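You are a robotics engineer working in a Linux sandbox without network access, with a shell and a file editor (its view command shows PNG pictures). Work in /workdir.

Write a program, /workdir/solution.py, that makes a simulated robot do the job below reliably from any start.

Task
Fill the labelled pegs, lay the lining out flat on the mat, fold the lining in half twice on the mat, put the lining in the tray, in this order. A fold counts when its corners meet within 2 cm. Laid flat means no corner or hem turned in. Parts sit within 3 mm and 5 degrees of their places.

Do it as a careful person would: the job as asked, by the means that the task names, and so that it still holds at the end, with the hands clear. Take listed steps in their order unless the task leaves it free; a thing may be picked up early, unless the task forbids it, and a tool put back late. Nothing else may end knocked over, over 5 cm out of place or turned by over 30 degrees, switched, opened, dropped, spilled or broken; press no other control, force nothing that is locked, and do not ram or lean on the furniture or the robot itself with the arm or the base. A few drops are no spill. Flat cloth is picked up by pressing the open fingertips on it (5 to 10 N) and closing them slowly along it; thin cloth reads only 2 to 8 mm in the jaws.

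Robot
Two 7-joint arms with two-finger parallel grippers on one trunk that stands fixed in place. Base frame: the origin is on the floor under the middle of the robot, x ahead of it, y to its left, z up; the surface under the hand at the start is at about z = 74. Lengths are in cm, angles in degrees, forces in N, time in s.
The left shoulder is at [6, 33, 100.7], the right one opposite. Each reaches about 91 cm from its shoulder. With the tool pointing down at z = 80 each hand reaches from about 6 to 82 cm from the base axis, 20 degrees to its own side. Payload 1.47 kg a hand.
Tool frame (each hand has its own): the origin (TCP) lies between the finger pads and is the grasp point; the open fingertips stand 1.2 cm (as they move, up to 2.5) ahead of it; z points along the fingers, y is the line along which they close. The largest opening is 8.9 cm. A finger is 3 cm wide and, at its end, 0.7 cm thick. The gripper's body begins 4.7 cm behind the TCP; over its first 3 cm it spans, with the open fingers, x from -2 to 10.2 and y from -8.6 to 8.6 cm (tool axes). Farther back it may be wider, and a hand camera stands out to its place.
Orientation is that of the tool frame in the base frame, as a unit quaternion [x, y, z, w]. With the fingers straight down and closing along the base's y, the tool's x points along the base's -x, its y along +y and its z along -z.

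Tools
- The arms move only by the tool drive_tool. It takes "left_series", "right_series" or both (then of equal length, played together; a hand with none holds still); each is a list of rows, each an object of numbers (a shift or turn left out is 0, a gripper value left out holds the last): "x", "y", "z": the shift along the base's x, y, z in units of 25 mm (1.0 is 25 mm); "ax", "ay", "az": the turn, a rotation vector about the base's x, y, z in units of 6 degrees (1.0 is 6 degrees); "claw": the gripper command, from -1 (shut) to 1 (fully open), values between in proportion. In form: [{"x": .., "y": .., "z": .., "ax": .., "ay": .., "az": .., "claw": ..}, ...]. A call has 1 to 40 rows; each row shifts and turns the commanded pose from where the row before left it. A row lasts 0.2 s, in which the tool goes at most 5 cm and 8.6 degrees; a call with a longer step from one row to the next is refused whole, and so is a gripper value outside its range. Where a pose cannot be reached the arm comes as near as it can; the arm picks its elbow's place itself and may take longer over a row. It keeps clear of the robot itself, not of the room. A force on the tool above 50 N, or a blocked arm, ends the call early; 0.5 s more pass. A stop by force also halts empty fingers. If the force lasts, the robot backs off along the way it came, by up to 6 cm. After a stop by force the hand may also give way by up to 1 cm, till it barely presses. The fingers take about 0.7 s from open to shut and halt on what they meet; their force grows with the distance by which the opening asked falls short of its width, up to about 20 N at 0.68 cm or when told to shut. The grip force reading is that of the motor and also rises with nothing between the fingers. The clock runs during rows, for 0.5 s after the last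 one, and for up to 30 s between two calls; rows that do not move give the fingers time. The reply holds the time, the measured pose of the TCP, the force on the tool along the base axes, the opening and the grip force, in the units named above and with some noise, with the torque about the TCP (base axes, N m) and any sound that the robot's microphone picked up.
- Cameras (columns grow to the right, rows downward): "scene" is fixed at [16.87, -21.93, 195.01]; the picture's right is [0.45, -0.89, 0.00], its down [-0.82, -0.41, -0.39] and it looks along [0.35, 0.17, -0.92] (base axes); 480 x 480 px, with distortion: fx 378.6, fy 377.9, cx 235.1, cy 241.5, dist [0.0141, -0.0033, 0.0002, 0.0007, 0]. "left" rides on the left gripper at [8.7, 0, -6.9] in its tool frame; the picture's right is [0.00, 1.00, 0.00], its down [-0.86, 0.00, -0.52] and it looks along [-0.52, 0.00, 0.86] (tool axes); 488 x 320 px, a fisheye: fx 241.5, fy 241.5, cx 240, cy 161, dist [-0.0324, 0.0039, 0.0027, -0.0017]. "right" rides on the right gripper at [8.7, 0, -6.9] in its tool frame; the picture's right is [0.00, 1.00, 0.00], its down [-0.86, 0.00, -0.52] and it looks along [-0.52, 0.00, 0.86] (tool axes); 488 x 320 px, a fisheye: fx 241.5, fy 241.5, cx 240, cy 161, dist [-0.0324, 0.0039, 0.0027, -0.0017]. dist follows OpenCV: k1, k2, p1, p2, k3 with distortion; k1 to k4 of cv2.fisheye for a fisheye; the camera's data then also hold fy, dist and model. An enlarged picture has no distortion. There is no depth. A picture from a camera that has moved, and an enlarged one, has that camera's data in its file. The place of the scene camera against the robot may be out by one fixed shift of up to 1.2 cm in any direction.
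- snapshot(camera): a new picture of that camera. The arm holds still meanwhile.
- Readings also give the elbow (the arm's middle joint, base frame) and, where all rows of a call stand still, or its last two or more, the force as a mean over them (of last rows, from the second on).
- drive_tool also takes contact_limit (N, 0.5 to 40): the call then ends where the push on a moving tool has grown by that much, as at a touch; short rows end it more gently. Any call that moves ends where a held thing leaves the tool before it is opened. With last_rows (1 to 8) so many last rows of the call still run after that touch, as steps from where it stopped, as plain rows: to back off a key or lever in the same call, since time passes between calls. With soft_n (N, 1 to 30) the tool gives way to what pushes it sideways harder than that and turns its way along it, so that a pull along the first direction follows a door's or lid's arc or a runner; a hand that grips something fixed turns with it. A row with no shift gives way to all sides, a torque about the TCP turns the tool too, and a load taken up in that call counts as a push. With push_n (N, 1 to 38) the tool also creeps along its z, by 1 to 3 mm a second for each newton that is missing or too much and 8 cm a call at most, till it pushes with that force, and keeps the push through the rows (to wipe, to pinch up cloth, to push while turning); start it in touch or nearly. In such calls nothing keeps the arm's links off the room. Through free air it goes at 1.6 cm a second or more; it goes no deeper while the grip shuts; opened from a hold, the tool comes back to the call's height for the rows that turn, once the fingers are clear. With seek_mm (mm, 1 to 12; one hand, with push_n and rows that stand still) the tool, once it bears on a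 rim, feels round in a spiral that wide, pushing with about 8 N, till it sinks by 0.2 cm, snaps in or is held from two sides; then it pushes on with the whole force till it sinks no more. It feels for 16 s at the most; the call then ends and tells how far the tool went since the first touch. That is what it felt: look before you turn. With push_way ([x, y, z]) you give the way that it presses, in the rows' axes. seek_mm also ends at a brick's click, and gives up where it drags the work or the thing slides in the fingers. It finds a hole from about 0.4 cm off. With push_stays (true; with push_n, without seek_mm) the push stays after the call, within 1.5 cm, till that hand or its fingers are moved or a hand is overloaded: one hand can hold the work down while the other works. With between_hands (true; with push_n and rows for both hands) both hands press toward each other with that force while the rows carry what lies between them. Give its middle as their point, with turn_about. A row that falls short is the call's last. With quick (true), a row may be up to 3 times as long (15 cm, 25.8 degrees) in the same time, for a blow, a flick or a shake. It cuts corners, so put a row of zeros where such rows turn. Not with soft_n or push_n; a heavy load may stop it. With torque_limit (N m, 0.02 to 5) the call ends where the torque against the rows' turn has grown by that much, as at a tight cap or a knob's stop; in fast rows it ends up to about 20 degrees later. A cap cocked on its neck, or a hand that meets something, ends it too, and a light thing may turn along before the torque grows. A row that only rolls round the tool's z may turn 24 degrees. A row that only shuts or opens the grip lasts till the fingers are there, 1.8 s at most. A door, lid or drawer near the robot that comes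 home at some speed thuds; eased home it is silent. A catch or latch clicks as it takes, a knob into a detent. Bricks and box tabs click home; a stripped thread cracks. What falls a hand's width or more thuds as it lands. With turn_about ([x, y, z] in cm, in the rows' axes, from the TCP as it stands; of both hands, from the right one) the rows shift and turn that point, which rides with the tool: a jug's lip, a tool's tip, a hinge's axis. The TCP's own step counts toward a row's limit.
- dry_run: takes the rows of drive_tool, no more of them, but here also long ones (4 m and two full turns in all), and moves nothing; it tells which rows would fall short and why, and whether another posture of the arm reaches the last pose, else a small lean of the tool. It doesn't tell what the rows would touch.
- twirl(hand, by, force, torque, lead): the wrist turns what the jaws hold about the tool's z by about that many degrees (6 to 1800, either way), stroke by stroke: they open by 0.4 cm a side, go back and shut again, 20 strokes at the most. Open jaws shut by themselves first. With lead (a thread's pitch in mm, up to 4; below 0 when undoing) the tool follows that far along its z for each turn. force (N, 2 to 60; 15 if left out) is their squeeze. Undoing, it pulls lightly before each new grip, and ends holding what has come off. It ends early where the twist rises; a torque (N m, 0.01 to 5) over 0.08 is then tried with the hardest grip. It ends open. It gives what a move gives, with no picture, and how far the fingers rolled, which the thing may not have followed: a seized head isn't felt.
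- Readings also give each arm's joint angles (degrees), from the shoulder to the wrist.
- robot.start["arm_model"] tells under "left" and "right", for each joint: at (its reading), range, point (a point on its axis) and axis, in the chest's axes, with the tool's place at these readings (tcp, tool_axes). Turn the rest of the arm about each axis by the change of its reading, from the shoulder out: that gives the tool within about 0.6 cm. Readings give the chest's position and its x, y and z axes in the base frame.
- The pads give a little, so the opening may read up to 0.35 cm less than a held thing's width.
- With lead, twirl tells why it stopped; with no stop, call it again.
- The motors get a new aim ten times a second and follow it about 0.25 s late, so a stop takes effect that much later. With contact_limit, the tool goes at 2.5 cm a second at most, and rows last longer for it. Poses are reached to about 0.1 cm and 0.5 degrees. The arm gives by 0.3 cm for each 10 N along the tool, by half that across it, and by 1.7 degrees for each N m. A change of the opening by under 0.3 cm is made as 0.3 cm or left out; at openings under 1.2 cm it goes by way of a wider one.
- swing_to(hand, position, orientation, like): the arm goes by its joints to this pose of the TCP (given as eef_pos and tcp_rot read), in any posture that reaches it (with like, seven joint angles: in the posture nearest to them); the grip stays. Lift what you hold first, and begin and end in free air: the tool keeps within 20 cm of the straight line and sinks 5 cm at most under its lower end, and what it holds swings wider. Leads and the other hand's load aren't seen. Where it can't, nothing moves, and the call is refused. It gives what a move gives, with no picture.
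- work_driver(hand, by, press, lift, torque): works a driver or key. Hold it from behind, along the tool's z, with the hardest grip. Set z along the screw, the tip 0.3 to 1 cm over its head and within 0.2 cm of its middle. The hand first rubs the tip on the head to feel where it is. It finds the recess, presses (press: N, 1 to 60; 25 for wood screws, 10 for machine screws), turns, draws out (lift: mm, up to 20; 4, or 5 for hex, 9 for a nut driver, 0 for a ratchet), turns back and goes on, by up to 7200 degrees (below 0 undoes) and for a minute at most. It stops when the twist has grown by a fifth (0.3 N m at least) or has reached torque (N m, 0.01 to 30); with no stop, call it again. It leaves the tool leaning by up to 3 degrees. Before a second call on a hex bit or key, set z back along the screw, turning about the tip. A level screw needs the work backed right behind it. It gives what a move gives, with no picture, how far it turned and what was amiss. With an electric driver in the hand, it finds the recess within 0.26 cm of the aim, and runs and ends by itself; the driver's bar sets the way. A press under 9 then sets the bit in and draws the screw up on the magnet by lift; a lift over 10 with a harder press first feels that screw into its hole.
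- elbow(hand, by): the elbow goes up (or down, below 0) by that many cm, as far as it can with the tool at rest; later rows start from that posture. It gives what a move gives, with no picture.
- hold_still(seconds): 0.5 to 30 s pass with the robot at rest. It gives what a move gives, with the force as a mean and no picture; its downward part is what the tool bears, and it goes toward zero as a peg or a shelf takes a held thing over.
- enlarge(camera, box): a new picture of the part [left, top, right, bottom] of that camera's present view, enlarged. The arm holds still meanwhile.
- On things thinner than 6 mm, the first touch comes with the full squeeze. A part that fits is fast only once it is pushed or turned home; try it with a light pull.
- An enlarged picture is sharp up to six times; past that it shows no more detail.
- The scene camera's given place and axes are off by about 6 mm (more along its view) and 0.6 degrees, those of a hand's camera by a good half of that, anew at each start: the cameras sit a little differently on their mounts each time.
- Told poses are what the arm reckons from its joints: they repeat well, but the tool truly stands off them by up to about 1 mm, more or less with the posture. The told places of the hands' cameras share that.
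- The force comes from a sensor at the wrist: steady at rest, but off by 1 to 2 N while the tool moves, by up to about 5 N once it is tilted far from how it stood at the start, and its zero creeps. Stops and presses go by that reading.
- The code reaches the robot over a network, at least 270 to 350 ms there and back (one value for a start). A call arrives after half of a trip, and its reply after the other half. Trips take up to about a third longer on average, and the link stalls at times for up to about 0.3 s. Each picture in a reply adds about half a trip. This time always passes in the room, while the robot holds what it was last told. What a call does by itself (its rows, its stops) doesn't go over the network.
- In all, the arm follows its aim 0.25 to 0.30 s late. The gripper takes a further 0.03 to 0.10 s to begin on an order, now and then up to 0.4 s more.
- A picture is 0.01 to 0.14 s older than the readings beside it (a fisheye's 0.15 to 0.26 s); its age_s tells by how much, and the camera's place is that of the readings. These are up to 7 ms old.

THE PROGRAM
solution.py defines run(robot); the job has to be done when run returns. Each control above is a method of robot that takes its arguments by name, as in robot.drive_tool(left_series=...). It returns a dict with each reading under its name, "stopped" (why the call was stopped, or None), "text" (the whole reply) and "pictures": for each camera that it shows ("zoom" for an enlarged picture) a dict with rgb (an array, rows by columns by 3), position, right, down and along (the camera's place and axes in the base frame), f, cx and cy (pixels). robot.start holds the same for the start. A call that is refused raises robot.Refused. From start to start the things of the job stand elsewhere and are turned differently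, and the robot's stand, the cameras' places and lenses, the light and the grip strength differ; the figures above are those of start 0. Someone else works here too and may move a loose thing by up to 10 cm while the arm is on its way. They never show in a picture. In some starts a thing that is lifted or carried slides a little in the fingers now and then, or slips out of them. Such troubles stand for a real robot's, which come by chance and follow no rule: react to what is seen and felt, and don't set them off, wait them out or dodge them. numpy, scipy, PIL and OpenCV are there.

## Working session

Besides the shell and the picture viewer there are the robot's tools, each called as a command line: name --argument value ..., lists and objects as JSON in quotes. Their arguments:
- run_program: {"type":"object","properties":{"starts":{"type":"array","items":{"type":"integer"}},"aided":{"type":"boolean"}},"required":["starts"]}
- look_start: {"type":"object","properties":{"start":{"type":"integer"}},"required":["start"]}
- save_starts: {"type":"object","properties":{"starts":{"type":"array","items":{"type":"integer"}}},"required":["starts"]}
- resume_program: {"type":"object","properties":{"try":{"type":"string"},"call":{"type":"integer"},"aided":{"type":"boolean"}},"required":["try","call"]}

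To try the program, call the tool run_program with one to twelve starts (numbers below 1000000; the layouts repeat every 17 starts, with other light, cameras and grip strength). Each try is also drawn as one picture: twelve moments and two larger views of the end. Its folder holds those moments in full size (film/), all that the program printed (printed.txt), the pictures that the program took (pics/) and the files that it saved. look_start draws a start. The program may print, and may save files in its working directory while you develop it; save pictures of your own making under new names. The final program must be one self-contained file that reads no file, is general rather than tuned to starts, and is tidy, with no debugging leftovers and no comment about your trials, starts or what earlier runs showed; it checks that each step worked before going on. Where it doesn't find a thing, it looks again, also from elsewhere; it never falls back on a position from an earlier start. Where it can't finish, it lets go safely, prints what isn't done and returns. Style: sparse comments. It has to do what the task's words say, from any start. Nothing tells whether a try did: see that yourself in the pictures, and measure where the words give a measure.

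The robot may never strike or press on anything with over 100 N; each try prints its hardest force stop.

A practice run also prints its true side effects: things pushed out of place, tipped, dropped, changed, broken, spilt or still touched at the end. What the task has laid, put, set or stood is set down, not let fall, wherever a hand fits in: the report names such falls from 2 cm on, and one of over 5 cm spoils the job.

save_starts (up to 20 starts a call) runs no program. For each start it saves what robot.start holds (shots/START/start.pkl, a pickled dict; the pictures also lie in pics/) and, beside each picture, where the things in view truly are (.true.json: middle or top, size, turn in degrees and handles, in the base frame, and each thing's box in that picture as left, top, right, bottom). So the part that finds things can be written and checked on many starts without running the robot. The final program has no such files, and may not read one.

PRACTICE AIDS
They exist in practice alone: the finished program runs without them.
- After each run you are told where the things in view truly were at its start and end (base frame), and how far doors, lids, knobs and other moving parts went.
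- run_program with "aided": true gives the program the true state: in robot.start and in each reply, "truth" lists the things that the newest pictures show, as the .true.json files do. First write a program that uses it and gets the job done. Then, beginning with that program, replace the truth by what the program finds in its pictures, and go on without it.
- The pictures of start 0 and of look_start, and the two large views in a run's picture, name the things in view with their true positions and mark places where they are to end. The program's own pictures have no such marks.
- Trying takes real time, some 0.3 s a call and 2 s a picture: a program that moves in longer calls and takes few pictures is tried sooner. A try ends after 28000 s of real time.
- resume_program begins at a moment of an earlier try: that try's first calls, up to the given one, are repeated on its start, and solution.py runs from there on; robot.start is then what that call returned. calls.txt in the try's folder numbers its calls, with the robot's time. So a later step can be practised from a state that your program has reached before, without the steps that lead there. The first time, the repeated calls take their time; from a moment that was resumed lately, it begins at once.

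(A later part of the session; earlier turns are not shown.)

```bash
cd /workdir; ls dev; wc -l dev/p*.py dev/dbg.py
```

```text
base0.py
build.sh
dbg.py
e1.py
e10.py
e11.py
e12.py
e13.py
e14.py
e15.py
e16.py
e17.py
e18.py
e19.py
e2.py
e20.py
e21.py
e22.py
e23.py
e24.py
e25.py
e26.py
e27.py
e28.py
e29.py
e3.py
e30.py
e31.py
e32.py
e33.py
e34.py
e35.py
e36.py
e4.py
e5.py
e6.py
e7.py
e8.py
e9.py
last.sh
lib3.py
lib5.py
mont.py
off.py
old_p5.py
old_p6.py
p1_core.py
p2_clothsee.py
p3_partsee.py
p4_pegs.py
p5_spread.py
p6_fold.py
sum.sh
t1.py
t2.py
t3.py
  227 dev/p1_core.py
   94 dev/p2_clothsee.py
  134 dev/p3_partsee.py
  209 dev/p4_pegs.py
  339 dev/p5_spread.py
  155 dev/p6_fold.py
   29 dev/dbg.py
 1187 total
```

```bash
cd /workdir/dev; cat p1_core.py p2_clothsee.py
```

```text
"""Fill the tray's pegs, lay the lining flat, fold it twice and put it in the tray.

Lengths are in cm and angles in degrees, in the base frame. A hand's pose is
[x, y, z, yaw, lean x, lean y]: the lean is the way in which the fingers tilt from straight down.
"""
import cv2
import numpy as np
from scipy import ndimage, optimize
from scipy.spatial.transform import Rotation

HANDS = ("left", "right")
OTHER = {"left": "right", "right": "left"}
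SIDE = {"left": 1.0, "right": -1.0}
SHOULDER = {"left": np.array([6.0, 33.0, 100.7]), "right": np.array([6.0, -33.0, 100.7])}
DOWN = np.diag([-1.0, 1.0, -1.0])
FULL_OPEN = 8.9
TABLE = 74.0


class Failed(Exception):
    """A step that could not be done."""


def heading(angle):
    return np.array([np.cos(np.radians(angle)), np.sin(np.radians(angle))])


def bearing(v):
    return float(np.degrees(np.arctan2(v[1], v[0])))


def wrap(angle, period=360.0):
    return (angle + period / 2) % period - period / 2


def length(v):
    return float(np.linalg.norm(v))


def unit(v):
    return np.asarray(v, float) / max(length(v), 1e-9)


def left_of(v):
    return np.array([-v[1], v[0]])


def pose(xy, z, yaw=0.0, lean=(0.0, 0.0)):
    return np.array([xy[0], xy[1], z, yaw, lean[0], lean[1]], float)


def raised(p, dz):
    return p + [0, 0, dz, 0, 0, 0]


def axes_of(p):
    tilt = Rotation.from_rotvec([p[5], -p[4], 0.0], degrees=True)
    return (tilt * Rotation.from_euler("z", p[3], degrees=True)).as_matrix() @ DOWN


def middle_yaw(hand, xy):
    """The yaw at which the wrist's last joint is in the middle of its range."""
    return bearing(np.asarray(xy)[:2] - SHOULDER[hand][:2]) + 180.0 * SIDE[hand]


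def yaw_choices(hand, xy, yaw, period=180.0, span=170.0):
    mid = middle_yaw(hand, xy)
    base = mid + wrap(yaw - mid, period)
    return [base + k * period for k in range(-4, 5) if abs(base + k * period - mid) <= span]


def spare_reach(hand, p):
    """By how much the arm could stretch farther at this pose."""
    along = axes_of(p)[:, 2]
    v = p[:3] - 24.7 * along - SHOULDER[hand]
    axial = float(v @ along)
    return 64.6 - float(np.hypot(axial, length(v - axial * along) - 7.6))


def reaches(hand, p, spare=1.0):
    wrist = p[:3] - 24.7 * axes_of(p)[:, 2] - SHOULDER[hand]
    return spare_reach(hand, p) > spare and length(wrist) > 16.5


def gap_to_line(points, start, end):
    share = np.clip((points - start) @ (end - start) / max(length(end - start) ** 2, 1e-9), 0, 1)
    return np.linalg.norm(points - start - np.multiply.outer(share, end - start), axis=-1)


def claw_of(width):
    return float(np.clip(2 * width / FULL_OPEN - 1, -1, 1))


class Arms:
    """The robot's two arms, moved by poses."""

    def __init__(self, robot):
        self.robot = robot
        self.reading = robot.start
        self.holding = {}  # for each hand on a corner, its yaw less the way in which that corner opens
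        self.squint = 0.0  # how far to the side the right camera sees what is between the fingers

    def call(self, name, **args):
        reply = getattr(self.robot, name)(**args)
        if "left_eef_pos" in reply:
            self.reading = reply
        return reply

    def at(self, hand):
        place = np.array(self.reading[hand + "_eef_pos"], float)
        axes = Rotation.from_quat(self.reading[hand + "_tcp_rot"]).as_matrix()
        along = axes[:, 2]
        lean = unit(along[:2]) * np.degrees(np.arctan2(length(along[:2]), -along[2]))
        level = Rotation.from_rotvec([-lean[1], lean[0], 0.0], degrees=True).as_matrix() @ axes @ DOWN
        guess = middle_yaw(hand, place) + SIDE[hand] * self.reading[hand + "_joint angles"][6]
        return pose(place, place[2], guess + wrap(bearing(level[:, 0]) - guess), lean)

    def width(self, hand):
        return float(self.reading[hand + "_grip_width"])

    def force(self, hand):
        return np.array(self.reading.get(hand + "_mean force", self.reading[hand + "_wrist_force"]), float)

    def rows(self, stops, step=4.5, turn=8.0, widths=None):
        """Rows that take the hands through these stops, each a dict of hand and pose."""
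        now = {hand: self.at(hand) for stop in stops for hand in stop}
        series = {hand: [] for hand in now}
        for stop in stops:
            spans = {hand: stop.get(hand, now[hand]) - now[hand] for hand in now}
            count = max(max(length(d[:3]) / step, length(d[3:]) / turn) for d in spans.values())
            count = max(1, int(np.ceil(count)))
            for hand, span in spans.items():
                for _ in range(count):
                    after = now[hand] + span / count
                    spin = Rotation.from_matrix(axes_of(after) @ axes_of(now[hand]).T).as_rotvec(degrees=True)
                    values = np.r_[span[:3] / count / 2.5, spin / 6.0]
                    series[hand].append(dict(zip(("x", "y", "z", "ax", "ay", "az"), map(float, values))))
                    now[hand] = after
        for hand, width in (widths or {}).items():
            series[hand][0]["claw"] = claw_of(width)
        return series

    def play(self, series, **options):
        count = len(next(iter(series.values())))
        for first in range(0, count, 40):
            part = {hand + "_series": rows[first:first + 40] for hand, rows in series.items()}
            reply = self.call("drive_tool", **part, **options)
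            if reply["stopped"]:
                break
        return reply

    def go(self, *stops, step=4.5, turn=8.0, widths=None, **options):
        return self.play(self.rows(stops, step, turn, widths), **options)

    def move(self, hand, *poses, width=None, **options):
        return self.go(*({hand: p} for p in poses), widths=None if width is None else {hand: width}, **options)

    def grip(self, widths, count=1, **options):
        """Take the jaws to these widths, evenly over so many rows."""
        series = {hand: [{"claw": claw_of(w)} for w in np.linspace(self.width(hand), width, count + 1)[1:]] + [{}]
                  for hand, width in widths.items()}
        return self.play(series, **options)

    def snap(self, camera):
        picture = dict(self.call("snapshot", camera=camera)["pictures"][camera])
        picture["image"] = balanced(picture["rgb"])[0]
        return picture

    def lift(self, hands, by, **options):
        return self.go({hand: raised(self.at(hand), by) for hand in hands}, **options)

    def is_at(self, hand, p):
        return length(self.at(hand)[:3] - p[:3]) < 0.6 and length(self.at(hand)[3:] - p[3:]) < 4


# ---------------------------------------------------------------- pictures

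def frame_of(picture):
    return np.array([picture["right"], picture["down"], picture["along"]], float)


def project(picture, points):
    """Pixels of points in the base frame."""
    local = (np.asarray(points, float) - picture["position"]) @ frame_of(picture).T
    radius = np.maximum(np.hypot(local[..., 0], local[..., 1]), 1e-9)
    if picture.get("model") == "fisheye":
        angle = np.minimum(np.arctan2(radius, local[..., 2]), 1.5)
        scale = angle * np.polyval(np.r_[picture["dist"][::-1], 1.0], angle ** 2) / radius
    else:
        scale = 1.0 / np.maximum(local[..., 2], 1e-3)
    return local[..., :2] * scale[..., None] * [picture["f"], picture.get("fy", picture["f"])] + [
        picture["cx"], picture["cy"]]


def rays(picture, pixels):
    """Unit directions in the base frame through these pixels."""
    flat = (np.asarray(pixels, float) - [picture["cx"], picture["cy"]]) / [
        picture["f"], picture.get("fy", picture["f"])]
    radius = np.maximum(np.linalg.norm(flat, axis=-1, keepdims=True), 1e-9)
    angle = np.arctan(radius)
    if picture.get("model") == "fisheye":
        angle = radius
        for _ in range(8):
            angle = radius / np.polyval(np.r_[picture["dist"][::-1], 1.0], angle ** 2)
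    return np.concatenate([flat / radius * np.sin(angle), np.cos(angle)], -1) @ frame_of(picture)


def on_level(picture, pixels, z):
    way = rays(picture, pixels)
    return picture["position"] + way * (z - picture["position"][2]) / np.minimum(way[..., 2:], -1e-3)


MAT_COLOUR = np.array([72.0, 105.0, 91.0])


def balanced(rgb, gain=None):
    """The picture with each channel scaled so that the green mat has its usual colour, and that scale."""
    image = rgb.astype(np.float32)
    if gain is None:
        hsv = cv2.cvtColor(image / 255, cv2.COLOR_RGB2HSV)
        mat = (hsv[..., 0] > 85) & (hsv[..., 0] < 200) & (hsv[..., 1] > 0.15) & (hsv[..., 2] > 0.15)
        gain = MAT_COLOUR / np.median(image[mat], axis=0) if mat.mean() > 0.02 else np.ones(3)
    return image * np.asarray(gain, np.float32), gain


def hsv_of(image):
    return cv2.cvtColor(np.maximum(image, 0).astype(np.float32) / 255, cv2.COLOR_RGB2HSV).transpose(2, 0, 1)


# ---------------------------------------------------------------- seeing the lining

SPACING = 0.2


def clear_of_gripper(shape):
    """The part of a hand camera's picture that the open gripper and the lens's rim leave free."""
    rows, cols = np.mgrid[:shape[0], :shape[1]]
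    inside = (np.hypot(cols - 243.5, rows - 160) < 236) & (rows > 0)
    return inside & ((rows < 192) | ((abs(cols - 243.5) < 72) & (rows < 290)))


def lining_mask(image):
    hue, sat, val = hsv_of(cv2.GaussianBlur(image, (0, 0), 0.7))
    yellow = (hue > 36) & (hue < 75) & (val > 0.05)
    sure = cv2.morphologyEx((yellow & (sat > 0.56) & (val > 0.16)).astype(np.uint8), cv2.MORPH_OPEN, np.ones((3, 3)))
    likely = yellow & (sat > 0.30) & ((hue > 41) | (sat > 0.5))
    labels, _ = ndimage.label(likely)
    counts = np.bincount(labels[sure > 0], minlength=2)
    counts[0] = 0
    if counts.max() < 40:
        return np.zeros(image.shape[:2], bool)
    mask = cv2.morphologyEx((labels == counts.argmax()).astype(np.uint8), cv2.MORPH_CLOSE, np.ones((3, 3)))
    return ndimage.binary_fill_holes(mask)


def resampled(ring):
    ring = np.vstack([ring, ring[:1]])
    run = np.r_[0, np.cumsum(np.linalg.norm(np.diff(ring, axis=0), axis=1))]
    marks = np.arange(0, run[-1], SPACING)
    return np.stack([np.interp(marks, run, ring[:, k]) for k in (0, 1)], 1)


class Outline:
    """The lining's outline in one picture, on the level of the table, counter-clockwise."""

    def __init__(self, picture):
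        self.picture = picture
        self.mask = lining_mask(picture["image"])
        if not self.mask.any():
            raise Failed("the lining is not in view")
        fine = cv2.resize(cv2.GaussianBlur(self.mask.astype(np.float32), (0, 0), 0.6), None, fx=3, fy=3) > 0.5
        ring = max(cv2.findContours(fine.astype(np.uint8), cv2.RETR_EXTERNAL, cv2.CHAIN_APPROX_NONE)[0], key=len)
        self.pixels = ndimage.gaussian_filter1d((ring[:, 0] - 1) / 3.0, 1.5, axis=0, mode="wrap")
        points = np.clip(on_level(picture, self.pixels, TABLE + 0.2)[:, :2], -150, 200)
        if cv2.contourArea(points.astype(np.float32), oriented=True) < 0:
            points = points[::-1]
        self.points = resampled(points)
        free = ndimage.binary_erosion(clear_of_gripper(self.mask.shape), iterations=2)
        spots = self.pixel_of(self.points)
        self.seen = free[spots[:, 1], spots[:, 0]]
        moments = cv2.moments(self.points.astype(np.float32))
        self.area = moments["m00"]
        self.middle = np.array([moments["m10"], moments["m01"]]) / max(self.area, 1e-6)

    def pixel_of(self, points):
        spots = project(self.picture, np.c_[points, np.full(len(points), TABLE + 0.2)])
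        return np.clip(np.round(spots), 0, np.array(self.mask.shape[::-1]) - 1).astype(int)

    def stretch(self, index, start, end):
        """The outline's points from so many cm after this point to so many."""
        steps = np.arange(round(start / SPACING), round(end / SPACING) + 1)
        return self.points[(index + steps) % len(self.points)]

    def corners(self, side=3.5):
        """Pointed places: dicts of tip, inward direction, opening angle and how crooked their sides are."""
        shift = round(2.0 / SPACING)
        ahead = np.roll(self.points, -shift, 0) - self.points
        behind = self.points - np.roll(self.points, shift, 0)
        turn = np.degrees(np.arctan2(behind[:, 0] * ahead[:, 1] - behind[:, 1] * ahead[:, 0], (ahead * behind).sum(1)))
        peaks = (turn == ndimage.maximum_filter1d(turn, 2 * shift + 1, mode="wrap")) & (turn > 28) & self.seen
        found = []
        for index in np.flatnonzero(peaks):
            tip, lines, crooked = self.points[index], [], 0.0
            for part in (self.stretch(index, 0.8, side), self.stretch(index, -side, -0.8)):
                mean = part.mean(0)
                way = np.linalg.svd(part - mean, full_matrices=False)[2][0]
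                lines.append((mean, way if way @ (mean - tip) > 0 else -way))
                crooked = max(crooked, float(np.std((part - mean) @ left_of(way))))
            (a, u), (b, v) = lines
            meet = a + u * np.linalg.lstsq(np.c_[u, -v], b - a, rcond=None)[0][0]
            found.append(dict(tip=meet if length(meet - tip) < 0.6 else tip, inward=unit(u + v), sides=(u, v),
                              angle=float(np.degrees(np.arccos(np.clip(u @ v, -1, 1)))), crooked=crooked,
                              blunt=length(meet - tip), index=index,
                              runs=(self.straight(index, 1, a, u), self.straight(index, -1, b, v))))
        return found

    def straight(self, index, sense, point, way):
        """For how many cm the outline follows this line."""
        part = self.stretch(index, 0, 12) if sense > 0 else self.stretch(index, -12, 0)[::-1]
        off = abs((part - point) @ left_of(way))[4:] > 0.3 + 0.02 * np.arange(len(part) - 4) * SPACING
        return (4 + (off.argmax() if off.any() else len(off))) * SPACING
```

```bash
cd /workdir/dev; cat p5_spread.py
```

```text
# ---------------------------------------------------------------- handling the lining

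LONG, SHORT = 39.6, 32.4
TOUCH, BRINK = TABLE + 2.4, 21.5
TENT, ALONG, INSIDE = 4.2, 4.3, 1.6
SQUARE = np.array([[-1, -1], [1, -1], [1, 1], [-1, 1]])


def find_board(arms):
    for view in (REST["left"], pose([40, 38], 104, 20, [-16, 0])):
        picture = look_from(arms, "left", view)
        plan = Plan(picture, under(picture), 26, TABLE + 0.8, 0.2)
        plan.near &= plan.grid[..., 0] > 23
        for points in plan.blobs("wood", 110):
            middle, yaw, long, short = box_round(points)
            if abs(long - 24) < 3 and abs(short - 7.5) < 1.5:
                return middle, yaw
    raise Failed("the board is not in view")


def slide_board(arms, middle, yaw, by):
    """Take the board by its long edges and slide it so far to the left."""
    yaw = 90 + wrap(yaw - 90, 180)
    grasp = pose(middle - 4 * heading(yaw), TABLE + 1.75, yaw)
    arms.move("left", raised(grasp, 8), raised(grasp, 2), width=FULL_OPEN)
    arms.move("left", grasp, step=0.5, contact_limit=4)
    arms.grip({"left": 6.8}, 3)
    arms.move("left", grasp + [0, by, 0.2, 0, 0, 0], step=1.5)
    arms.grip({"left": FULL_OPEN}, 2)
    arms.lift(["left"], 9)


def in_reach(hand, p):
    """This pose, with the fingers leaning outwards as far as the reach calls for."""
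    way = unit(p[:2] - SHOULDER[hand][:2])
    leans = (p + np.r_[0, 0, 0, 0, angle * way] for angle in range(0, 50, 5))
    return next((q for q in leans if spare_reach(hand, q) > 2.5), p)


def parked(arms, busy):
    return {hand: REST[hand] for hand in HANDS if hand not in busy and hand not in arms.holding}


def look_down(arms, hand, xy, z, turned=False):
    """A picture from a camera straight over this place, with the hand as usual or turned half round."""
    mid = middle_yaw(hand, xy)
    yaw = 180.0 * SIDE[hand] if turned else float(np.clip(360 * round(mid / 360), mid - 168, mid + 168))
    view = pose(xy + 6.5 * heading(yaw), z, yaw, -16 * heading(yaw))
    arms.go({hand: view, **parked(arms, [hand])}, widths={hand: FULL_OPEN})
    return arms.snap(hand)


def see(arms, hand, xy, z=112):
    return Outline(look_down(arms, hand, xy, z))


def survey(arms, home):
    outline = see(arms, "right", home)
    if outline.middle[1] > home[1] + 14 or not outline.seen.all():
        xy = np.clip(outline.middle, [36, -20], [52, 36])
        outline = see(arms, "left" if xy[1] > 0 else "right", xy, 104 if xy[0] > 44 else 112)
    return outline


def claw_rows(start, end, count, shift=(0, 0)):
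    return [dict(claw=claw_of(width), x=shift[0] / count / 2.5, y=shift[1] / count / 2.5)
            for width in np.linspace(start, end, count + 1)[1:]]


def land(arms, spots, width):
    """Bring the fingertips to just over these spots."""
    high = {hand: in_reach(hand, raised(spot, np.clip(arms.at(hand)[2] - spot[2], 3, 14))) for hand, spot in spots.items()}
    if any(not arms.is_at(hand, rest) for hand, rest in parked(arms, spots).items()):
        arms.go(parked(arms, spots))
    arms.go(high, {hand: raised(spot, 2.5) for hand, spot in spots.items()}, widths=dict.fromkeys(spots, width))
    if not all(arms.is_at(hand, raised(spot, 2.5)) for hand, spot in spots.items()):
        raise Failed("the lining is out of reach")
    arms.go({hand: raised(spot, 0.5) for hand, spot in spots.items()}, step=0.5, contact_limit=8)


def check_hold(arms):
    if any(arms.width(hand) < 0.08 for hand in arms.holding):
        raise Failed("the lining is not in the fingers")


def pinch(arms, spots, push=8, width=TENT):
    """Raise a pleat under each hand; the hands close in as far as the pleats shorten the lining between them."""
    land(arms, spots, width)
    series = {}
    for hand, spot in spots.items():
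        jaws, towards = heading(spot[3] + 90), unit(spots.get(OTHER[hand], spot)[:2] - spot[:2])
        series[hand] = [{}] * 3 + claw_rows(width, 0, 5, (jaws @ towards) * jaws * width / 2) + [{}]
    arms.play(series, push_n=push)
    arms.lift(spots, 3, step=1.5)
    rep(arms, 'pinched', spots)
    check_hold(arms)


def unpinch(arms, outward, lean=0.0):
    """Lay the short ends outwards, then open the fingers on the mat, which pulls the pleats out."""
    stops, series = [{}, {}, {}], {}
    for hand, out in outward.items():
        here = arms.at(hand)
        for stop, (back, z, tilt) in zip(stops, [(0, 5, lean), (3, 0.9, lean), (2.5, 0.6, 0)]):
            stop[hand] = pose(here[:2] - back * out, TOUCH + z, here[3], tilt * out)
        series[hand] = [{}] * 4 + claw_rows(0.3, TENT + 0.4, 7, 4.8 * out) + [{}]
        del arms.holding[hand]
    arms.go(*stops, step=1.2)
    rep(arms, 'touched', outward)
    arms.play(series, push_n=5)
    arms.lift(outward, 7)
    rep(arms, 'released', [])


def tip_ways(arms, hands):
    """For each of these hands, the way along its jaws on which the tip of its corner lies."""
    jaws = {hand: heading(arms.at(hand)[3] + 90) for hand in hands}
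    return {hand: -way * np.sign(way @ heading(arms.at(hand)[3] - arms.holding[hand])) for hand, way in jaws.items()}


def bear(arms, *stops, step=3.0):
    """Move hands that hold the lining."""
    stops = [{hand: in_reach(hand, p) for hand, p in stop.items()} for stop in stops]
    arms.go(*stops, step=step)
    check_hold(arms)
    if any(length(arms.at(hand)[:3] - p[:3]) > 3 for hand, p in stops[-1].items()):
        raise Failed("the lining cannot be carried there")


def put_down(arms, home):
    """Lower whatever part of the lining the hands hold to the mat and let go of it."""
    hands = list(arms.holding)
    arms.holding.clear()
    if hands:
        low = {hand: pose(np.clip(arms.at(hand)[:2], home - [12, 17], home + [12, 42]), TOUCH + 3, arms.at(hand)[3])
               for hand in hands}
        arms.go(low, step=3)
        arms.grip(dict.fromkeys(hands, TENT))
    arms.go({hand: raised(arms.at(hand), max(0.0, 90 - arms.at(hand)[2])) for hand in HANDS})


# ---------------------------------------------------------------- laying the lining flat

def at_corner(arms, hand, corner, towards, facing):
    """The pose that pinches one hem near the corner, such that the hand can turn the corner to `facing`."""
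    u, v = sorted(corner["sides"], key=lambda side: -side @ towards)
    xy = corner["tip"] + ALONG * u + INSIDE * unit(v - (v @ u) * u)
    turn = wrap(facing - bearing(corner["inward"]))
    yaw = min(yaw_choices(hand, xy, bearing(u) + 90, span=186), key=lambda y: abs(y + turn - 80 * SIDE[hand]))
    yaw = float(np.clip(yaw, middle_yaw(hand, xy) - 172, middle_yaw(hand, xy) + 172))
    arms.holding[hand] = yaw + turn - facing
    return pose(xy, TOUCH, yaw)


def flaw(corner):
    """How unlike a plain, flat corner of the lining this one is."""
    runs = min(max(corner["runs"]), 7) + min(*corner["runs"], 5)
    return abs(corner["angle"] - 88) + 100 * corner["crooked"] + 4 * (12 - runs)


def straighter_side(corner):
    return corner["sides"][int(np.argmax(corner["runs"]))]


def free_corners(arms, hand, outline):
    """The corners that this hand can get at, clear of the table's edge, the leaflet and the other hand."""
    found = []
    for corner in outline.corners():
        xy = corner["tip"] + 3 * corner["inward"]
        if (xy[0] > 24 and (xy[0] < FAR_LIMIT - 2 or xy[1] > 27) and reaches(hand, pose(xy, TOUCH + 3), 2)
                and length(xy - arms.at(OTHER[hand])[:2]) > 20 * (OTHER[hand] in arms.holding)):
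            found.append(corner)
    if not found:
        raise Failed("no corner of the lining is in reach")
    return found


def abreast(arms, middle, gap, z, splay=0):
    """The hands side by side; the held corners face each other, turned away from the robot by `splay`."""
    return {hand: pose(middle + [0, SIDE[hand] * gap / 2], z, arms.holding[hand] - SIDE[hand] * (90 - splay))
            for hand in HANDS}


def tauten(arms, middle, z, splay=0):
    """Lift the lining, draw the hands apart until it is taut and return their distance."""
    gap = length(arms.at("left")[:3] - arms.at("right")[:3]) - 1.5
    bear(arms, {hand: raised(arms.at(hand), 6) for hand in HANDS}, abreast(arms, middle, gap, z, splay))
    apart = abreast(arms, middle, 50, z, splay)
    arms.go({hand: np.r_[apart[hand][:4], arms.at(hand)[4:]] for hand in HANDS}, step=0.5, contact_limit=3)
    check_hold(arms)
    rep(arms, 'taut')
    return length(arms.at("left")[:3] - arms.at("right")[:3]) - 0.5


def lay_by_hem(arms, home, gap):
    """Let the lining hang from the hem between the hands, draw it out towards the robot and let go."""
    top = TOUCH + (SHORT if gap > SHORT - 5 else LONG) - INSIDE

    def stop(x, z):
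        return abreast(arms, home + [x, 0], gap, z, 45)

    bear(arms, stop(15, top + 2))
    bear(arms, stop(13, top - 1), stop(1, (top + TOUCH) / 2), stop(-9, TOUCH + 6), stop(-12.5, TOUCH + 5), step=2.5)
    unpinch(arms, tip_ways(arms, HANDS))


def trail(arms, home):
    """Let the lining hang from the left hand and lay it down as a rope."""
    here, yaw = arms.at("left"), arms.holding["left"] - 90
    bear(arms, {"left": pose(here[:2] * 0.6 + [17, 10], 106, here[3] * 0.6 + yaw * 0.4)},
         {"left": pose([43, 12], 127, yaw, [12, -8])}, {"left": pose(home + [2, -10], 126, yaw, [18, -28])}, step=4)
    bear(arms, {"left": pose(home + [3, 18], 103, yaw, [5, -5])}, {"left": pose(home + [3, 42], 82, yaw)}, step=3.5)


def open_out(arms, home, outline):
    """From any state: the rope's tail is a corner, and the stretched diagonal lays the next corner bare."""
    corner = min(free_corners(arms, "left", outline), key=flaw)
    log('corner', short(corner), round(flaw(corner)))
    pinch(arms, {"left": at_corner(arms, "left", corner, straighter_side(corner), -90)})
    trail(arms, home)
    rep(arms, 'trailed', ['left'])
    held = arms.at("left")[:2]
    corner = max(free_corners(arms, "right", see(arms, "right", home + [2, 2], 104)),
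                 key=lambda c: length(c["tip"] - held) - flaw(c) / 8)
    log('tail', short(corner), round(flaw(corner)))
    pinch(arms, {"right": at_corner(arms, "right", corner, straighter_side(corner), 90)})
    gap = tauten(arms, home + [-10, 6], 104)
    for _ in range(2):
        log('gap', round(gap, 1))
        middle = home + [0, gap / 2 - 16]
        bear(arms, abreast(arms, middle + [-12, 0], gap, 104), abreast(arms, middle + [9, 0], gap, 82),
             abreast(arms, middle + [13, 0], gap, TOUCH + 4), step=2.5)
        unpinch(arms, tip_ways(arms, ["left"]))
        held = arms.at("right")[:2]
        corners = free_corners(arms, "left", see(arms, "left", home + [0, 12], 104))
        for c in corners: log('  ', short(c), round(flaw(c)), round(length(c['tip'] - held), 1))
        rep(arms, 'triangle', [])
        corner = min(corners, key=lambda c: c["tip"][0] + flaw(c) / 2)
        pinch(arms, {"left": at_corner(arms, "left", corner, held - corner["tip"], -45)})
        gap = tauten(arms, home + [4, 2], 104, 45)
        if gap < LONG - 3:
            break
    log('hem gap', round(gap, 1))
    lay_by_hem(arms, home, gap)


def comb(arms, home, right, left):
    """Take the lining by a pleat along the far hem between these corners and draw it up over the table's edge."""
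    along = unit(left - right)
    inward = 4.9 * left_of(along)
    arms.holding = dict.fromkeys(HANDS, 0)
    pinch(arms, {"left": pose(left - 4 * along + inward, TOUCH, bearing(along) + 180),
                 "right": pose(right + 4 * along + inward, TOUCH, bearing(along) - 180)})
    gap = length(arms.at("left")[:2] - arms.at("right")[:2])

    def stop(x, z):
        return {hand: pose([x, home[1] + SIDE[hand] * gap / 2], z, 90 + 180 * SIDE[hand]) for hand in HANDS}

    bear(arms, {hand: raised(arms.at(hand), 12) for hand in HANDS}, stop(36, 106), stop(BRINK - 2.5, 106))
    rep(arms, 'hang')
    bear(arms, stop(BRINK - 2.5, 90))
    rep(arms, 'low')
    bear(arms, stop(28, 86), stop(40, 83), stop(home[0] + SHORT / 2 - 7, TOUCH + 5), step=2)
    rep(arms, 'drawn')
    unpinch(arms, dict.fromkeys(HANDS, heading(0)), 25)


def outermost(outline):
    """The outline's four outermost points, counter-clockwise from the near right one."""
    yaw = wrap(box_round(outline.points)[1], 90)
    return np.array([outline.points[np.argmax(outline.points @ heading(yaw + turn))] for turn in (-135, -45, 45, 135)])


def rectangle_on(corners, deep, wide):
    """The rectangle of this size that lies closest to these four corners."""
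    plain = SQUARE * [deep / 2, wide / 2]
    spokes = corners - corners.mean(0)
    yaw = bearing([(plain * spokes).sum(), (plain[:, 0] * spokes[:, 1] - plain[:, 1] * spokes[:, 0]).sum()])
    return corners.mean(0) + plain @ [heading(yaw), heading(yaw + 90)]


def stretch(arms, home, corners):
    """Press on the two corners that lie too close together by the most, and draw them to their places."""
    wanted = home + SQUARE * [SHORT / 2, LONG / 2]
    pair = max([(2, 0), (3, 1), (2, 1), (3, 0)],
               key=lambda p: length(wanted[p[0]] - wanted[p[1]]) - length(corners[p[0]] - corners[p[1]]))
    spots, series = {}, {}
    for hand, k, other in zip(HANDS, pair, pair[::-1]):
        inward = 2.2 * unit(corners[3 - k] - corners[k]) + 1.1 * unit(corners[k ^ 1] - corners[k])
        spots[hand] = pose(corners[k] + inward, TOUCH, 90 * SIDE[hand])
        x, y = wanted[k] - corners[k] + 0.5 * unit(wanted[k] - wanted[other])
        count = 12
        series[hand] = [{}] * 4 + [dict(x=x / 2.5 / count, y=y / 2.5 / count)] * count
    log('pair', pair)
    land(arms, spots, 0)
    arms.play(series, push_n=4)
    rep(arms, 'stretched')
    arms.lift(HANDS, 6)


def far_hem(outline, corners):
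    span = corners[2] - corners[1]
    marks = corners[1] + np.linspace(0.15, 0.85, 8)[:, None] * span
    straight = np.linalg.norm(outline.points - marks[:, None], axis=2).min(1).max() < 1.5
    return straight and outline.area > 0.65 * LONG * SHORT and length(span) > SHORT + 1.5 and abs(bearing(span) - 90) < 30


def lay_flat(arms, home):
    smoothed = 0
    for _ in range(4):
        try:
            outline = survey(arms, home)
            if outline.area > 900: arms.call('enlarge', camera='right', box=[115, 0, 370, 215])
            corners = outermost(outline)
            wanted = rectangle_on(corners, SHORT, LONG)
            off, share = np.linalg.norm(wanted - corners, axis=1), outline.area / (LONG * SHORT)
            plain = sum(flaw(c) < 40 and np.linalg.norm(corners - c["tip"], axis=1).min() < 1.5 for c in outline.corners())
            rep(arms, 'LOOK', []); log('  share', round(share, 3), 'off', off, 'plain', plain, 'corners', corners.tolist() and str(corners).replace('\n', ''), [round(flaw(c)) for c in outline.corners()])
            if off.max() < 0.8 and share > 0.965 and plain == 4:
                return corners
            if off.max() < 5.5 and share > 0.72 and plain == 4 and smoothed < 3:
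                log('SMOOTH')
                stretch(arms, home, corners)
                smoothed += 1
                continue
            smoothed = 0
            hem = far_hem(outline, corners)
            if hem:
                log('COMB')
                comb(arms, home, *corners[1:3])
            else:
                log('OPEN')
                open_out(arms, home, outline)
        except Failed as trouble:
            log('TROUBLE', trouble)
            put_down(arms, home)
    raise Failed("the lining does not lie flat")
```

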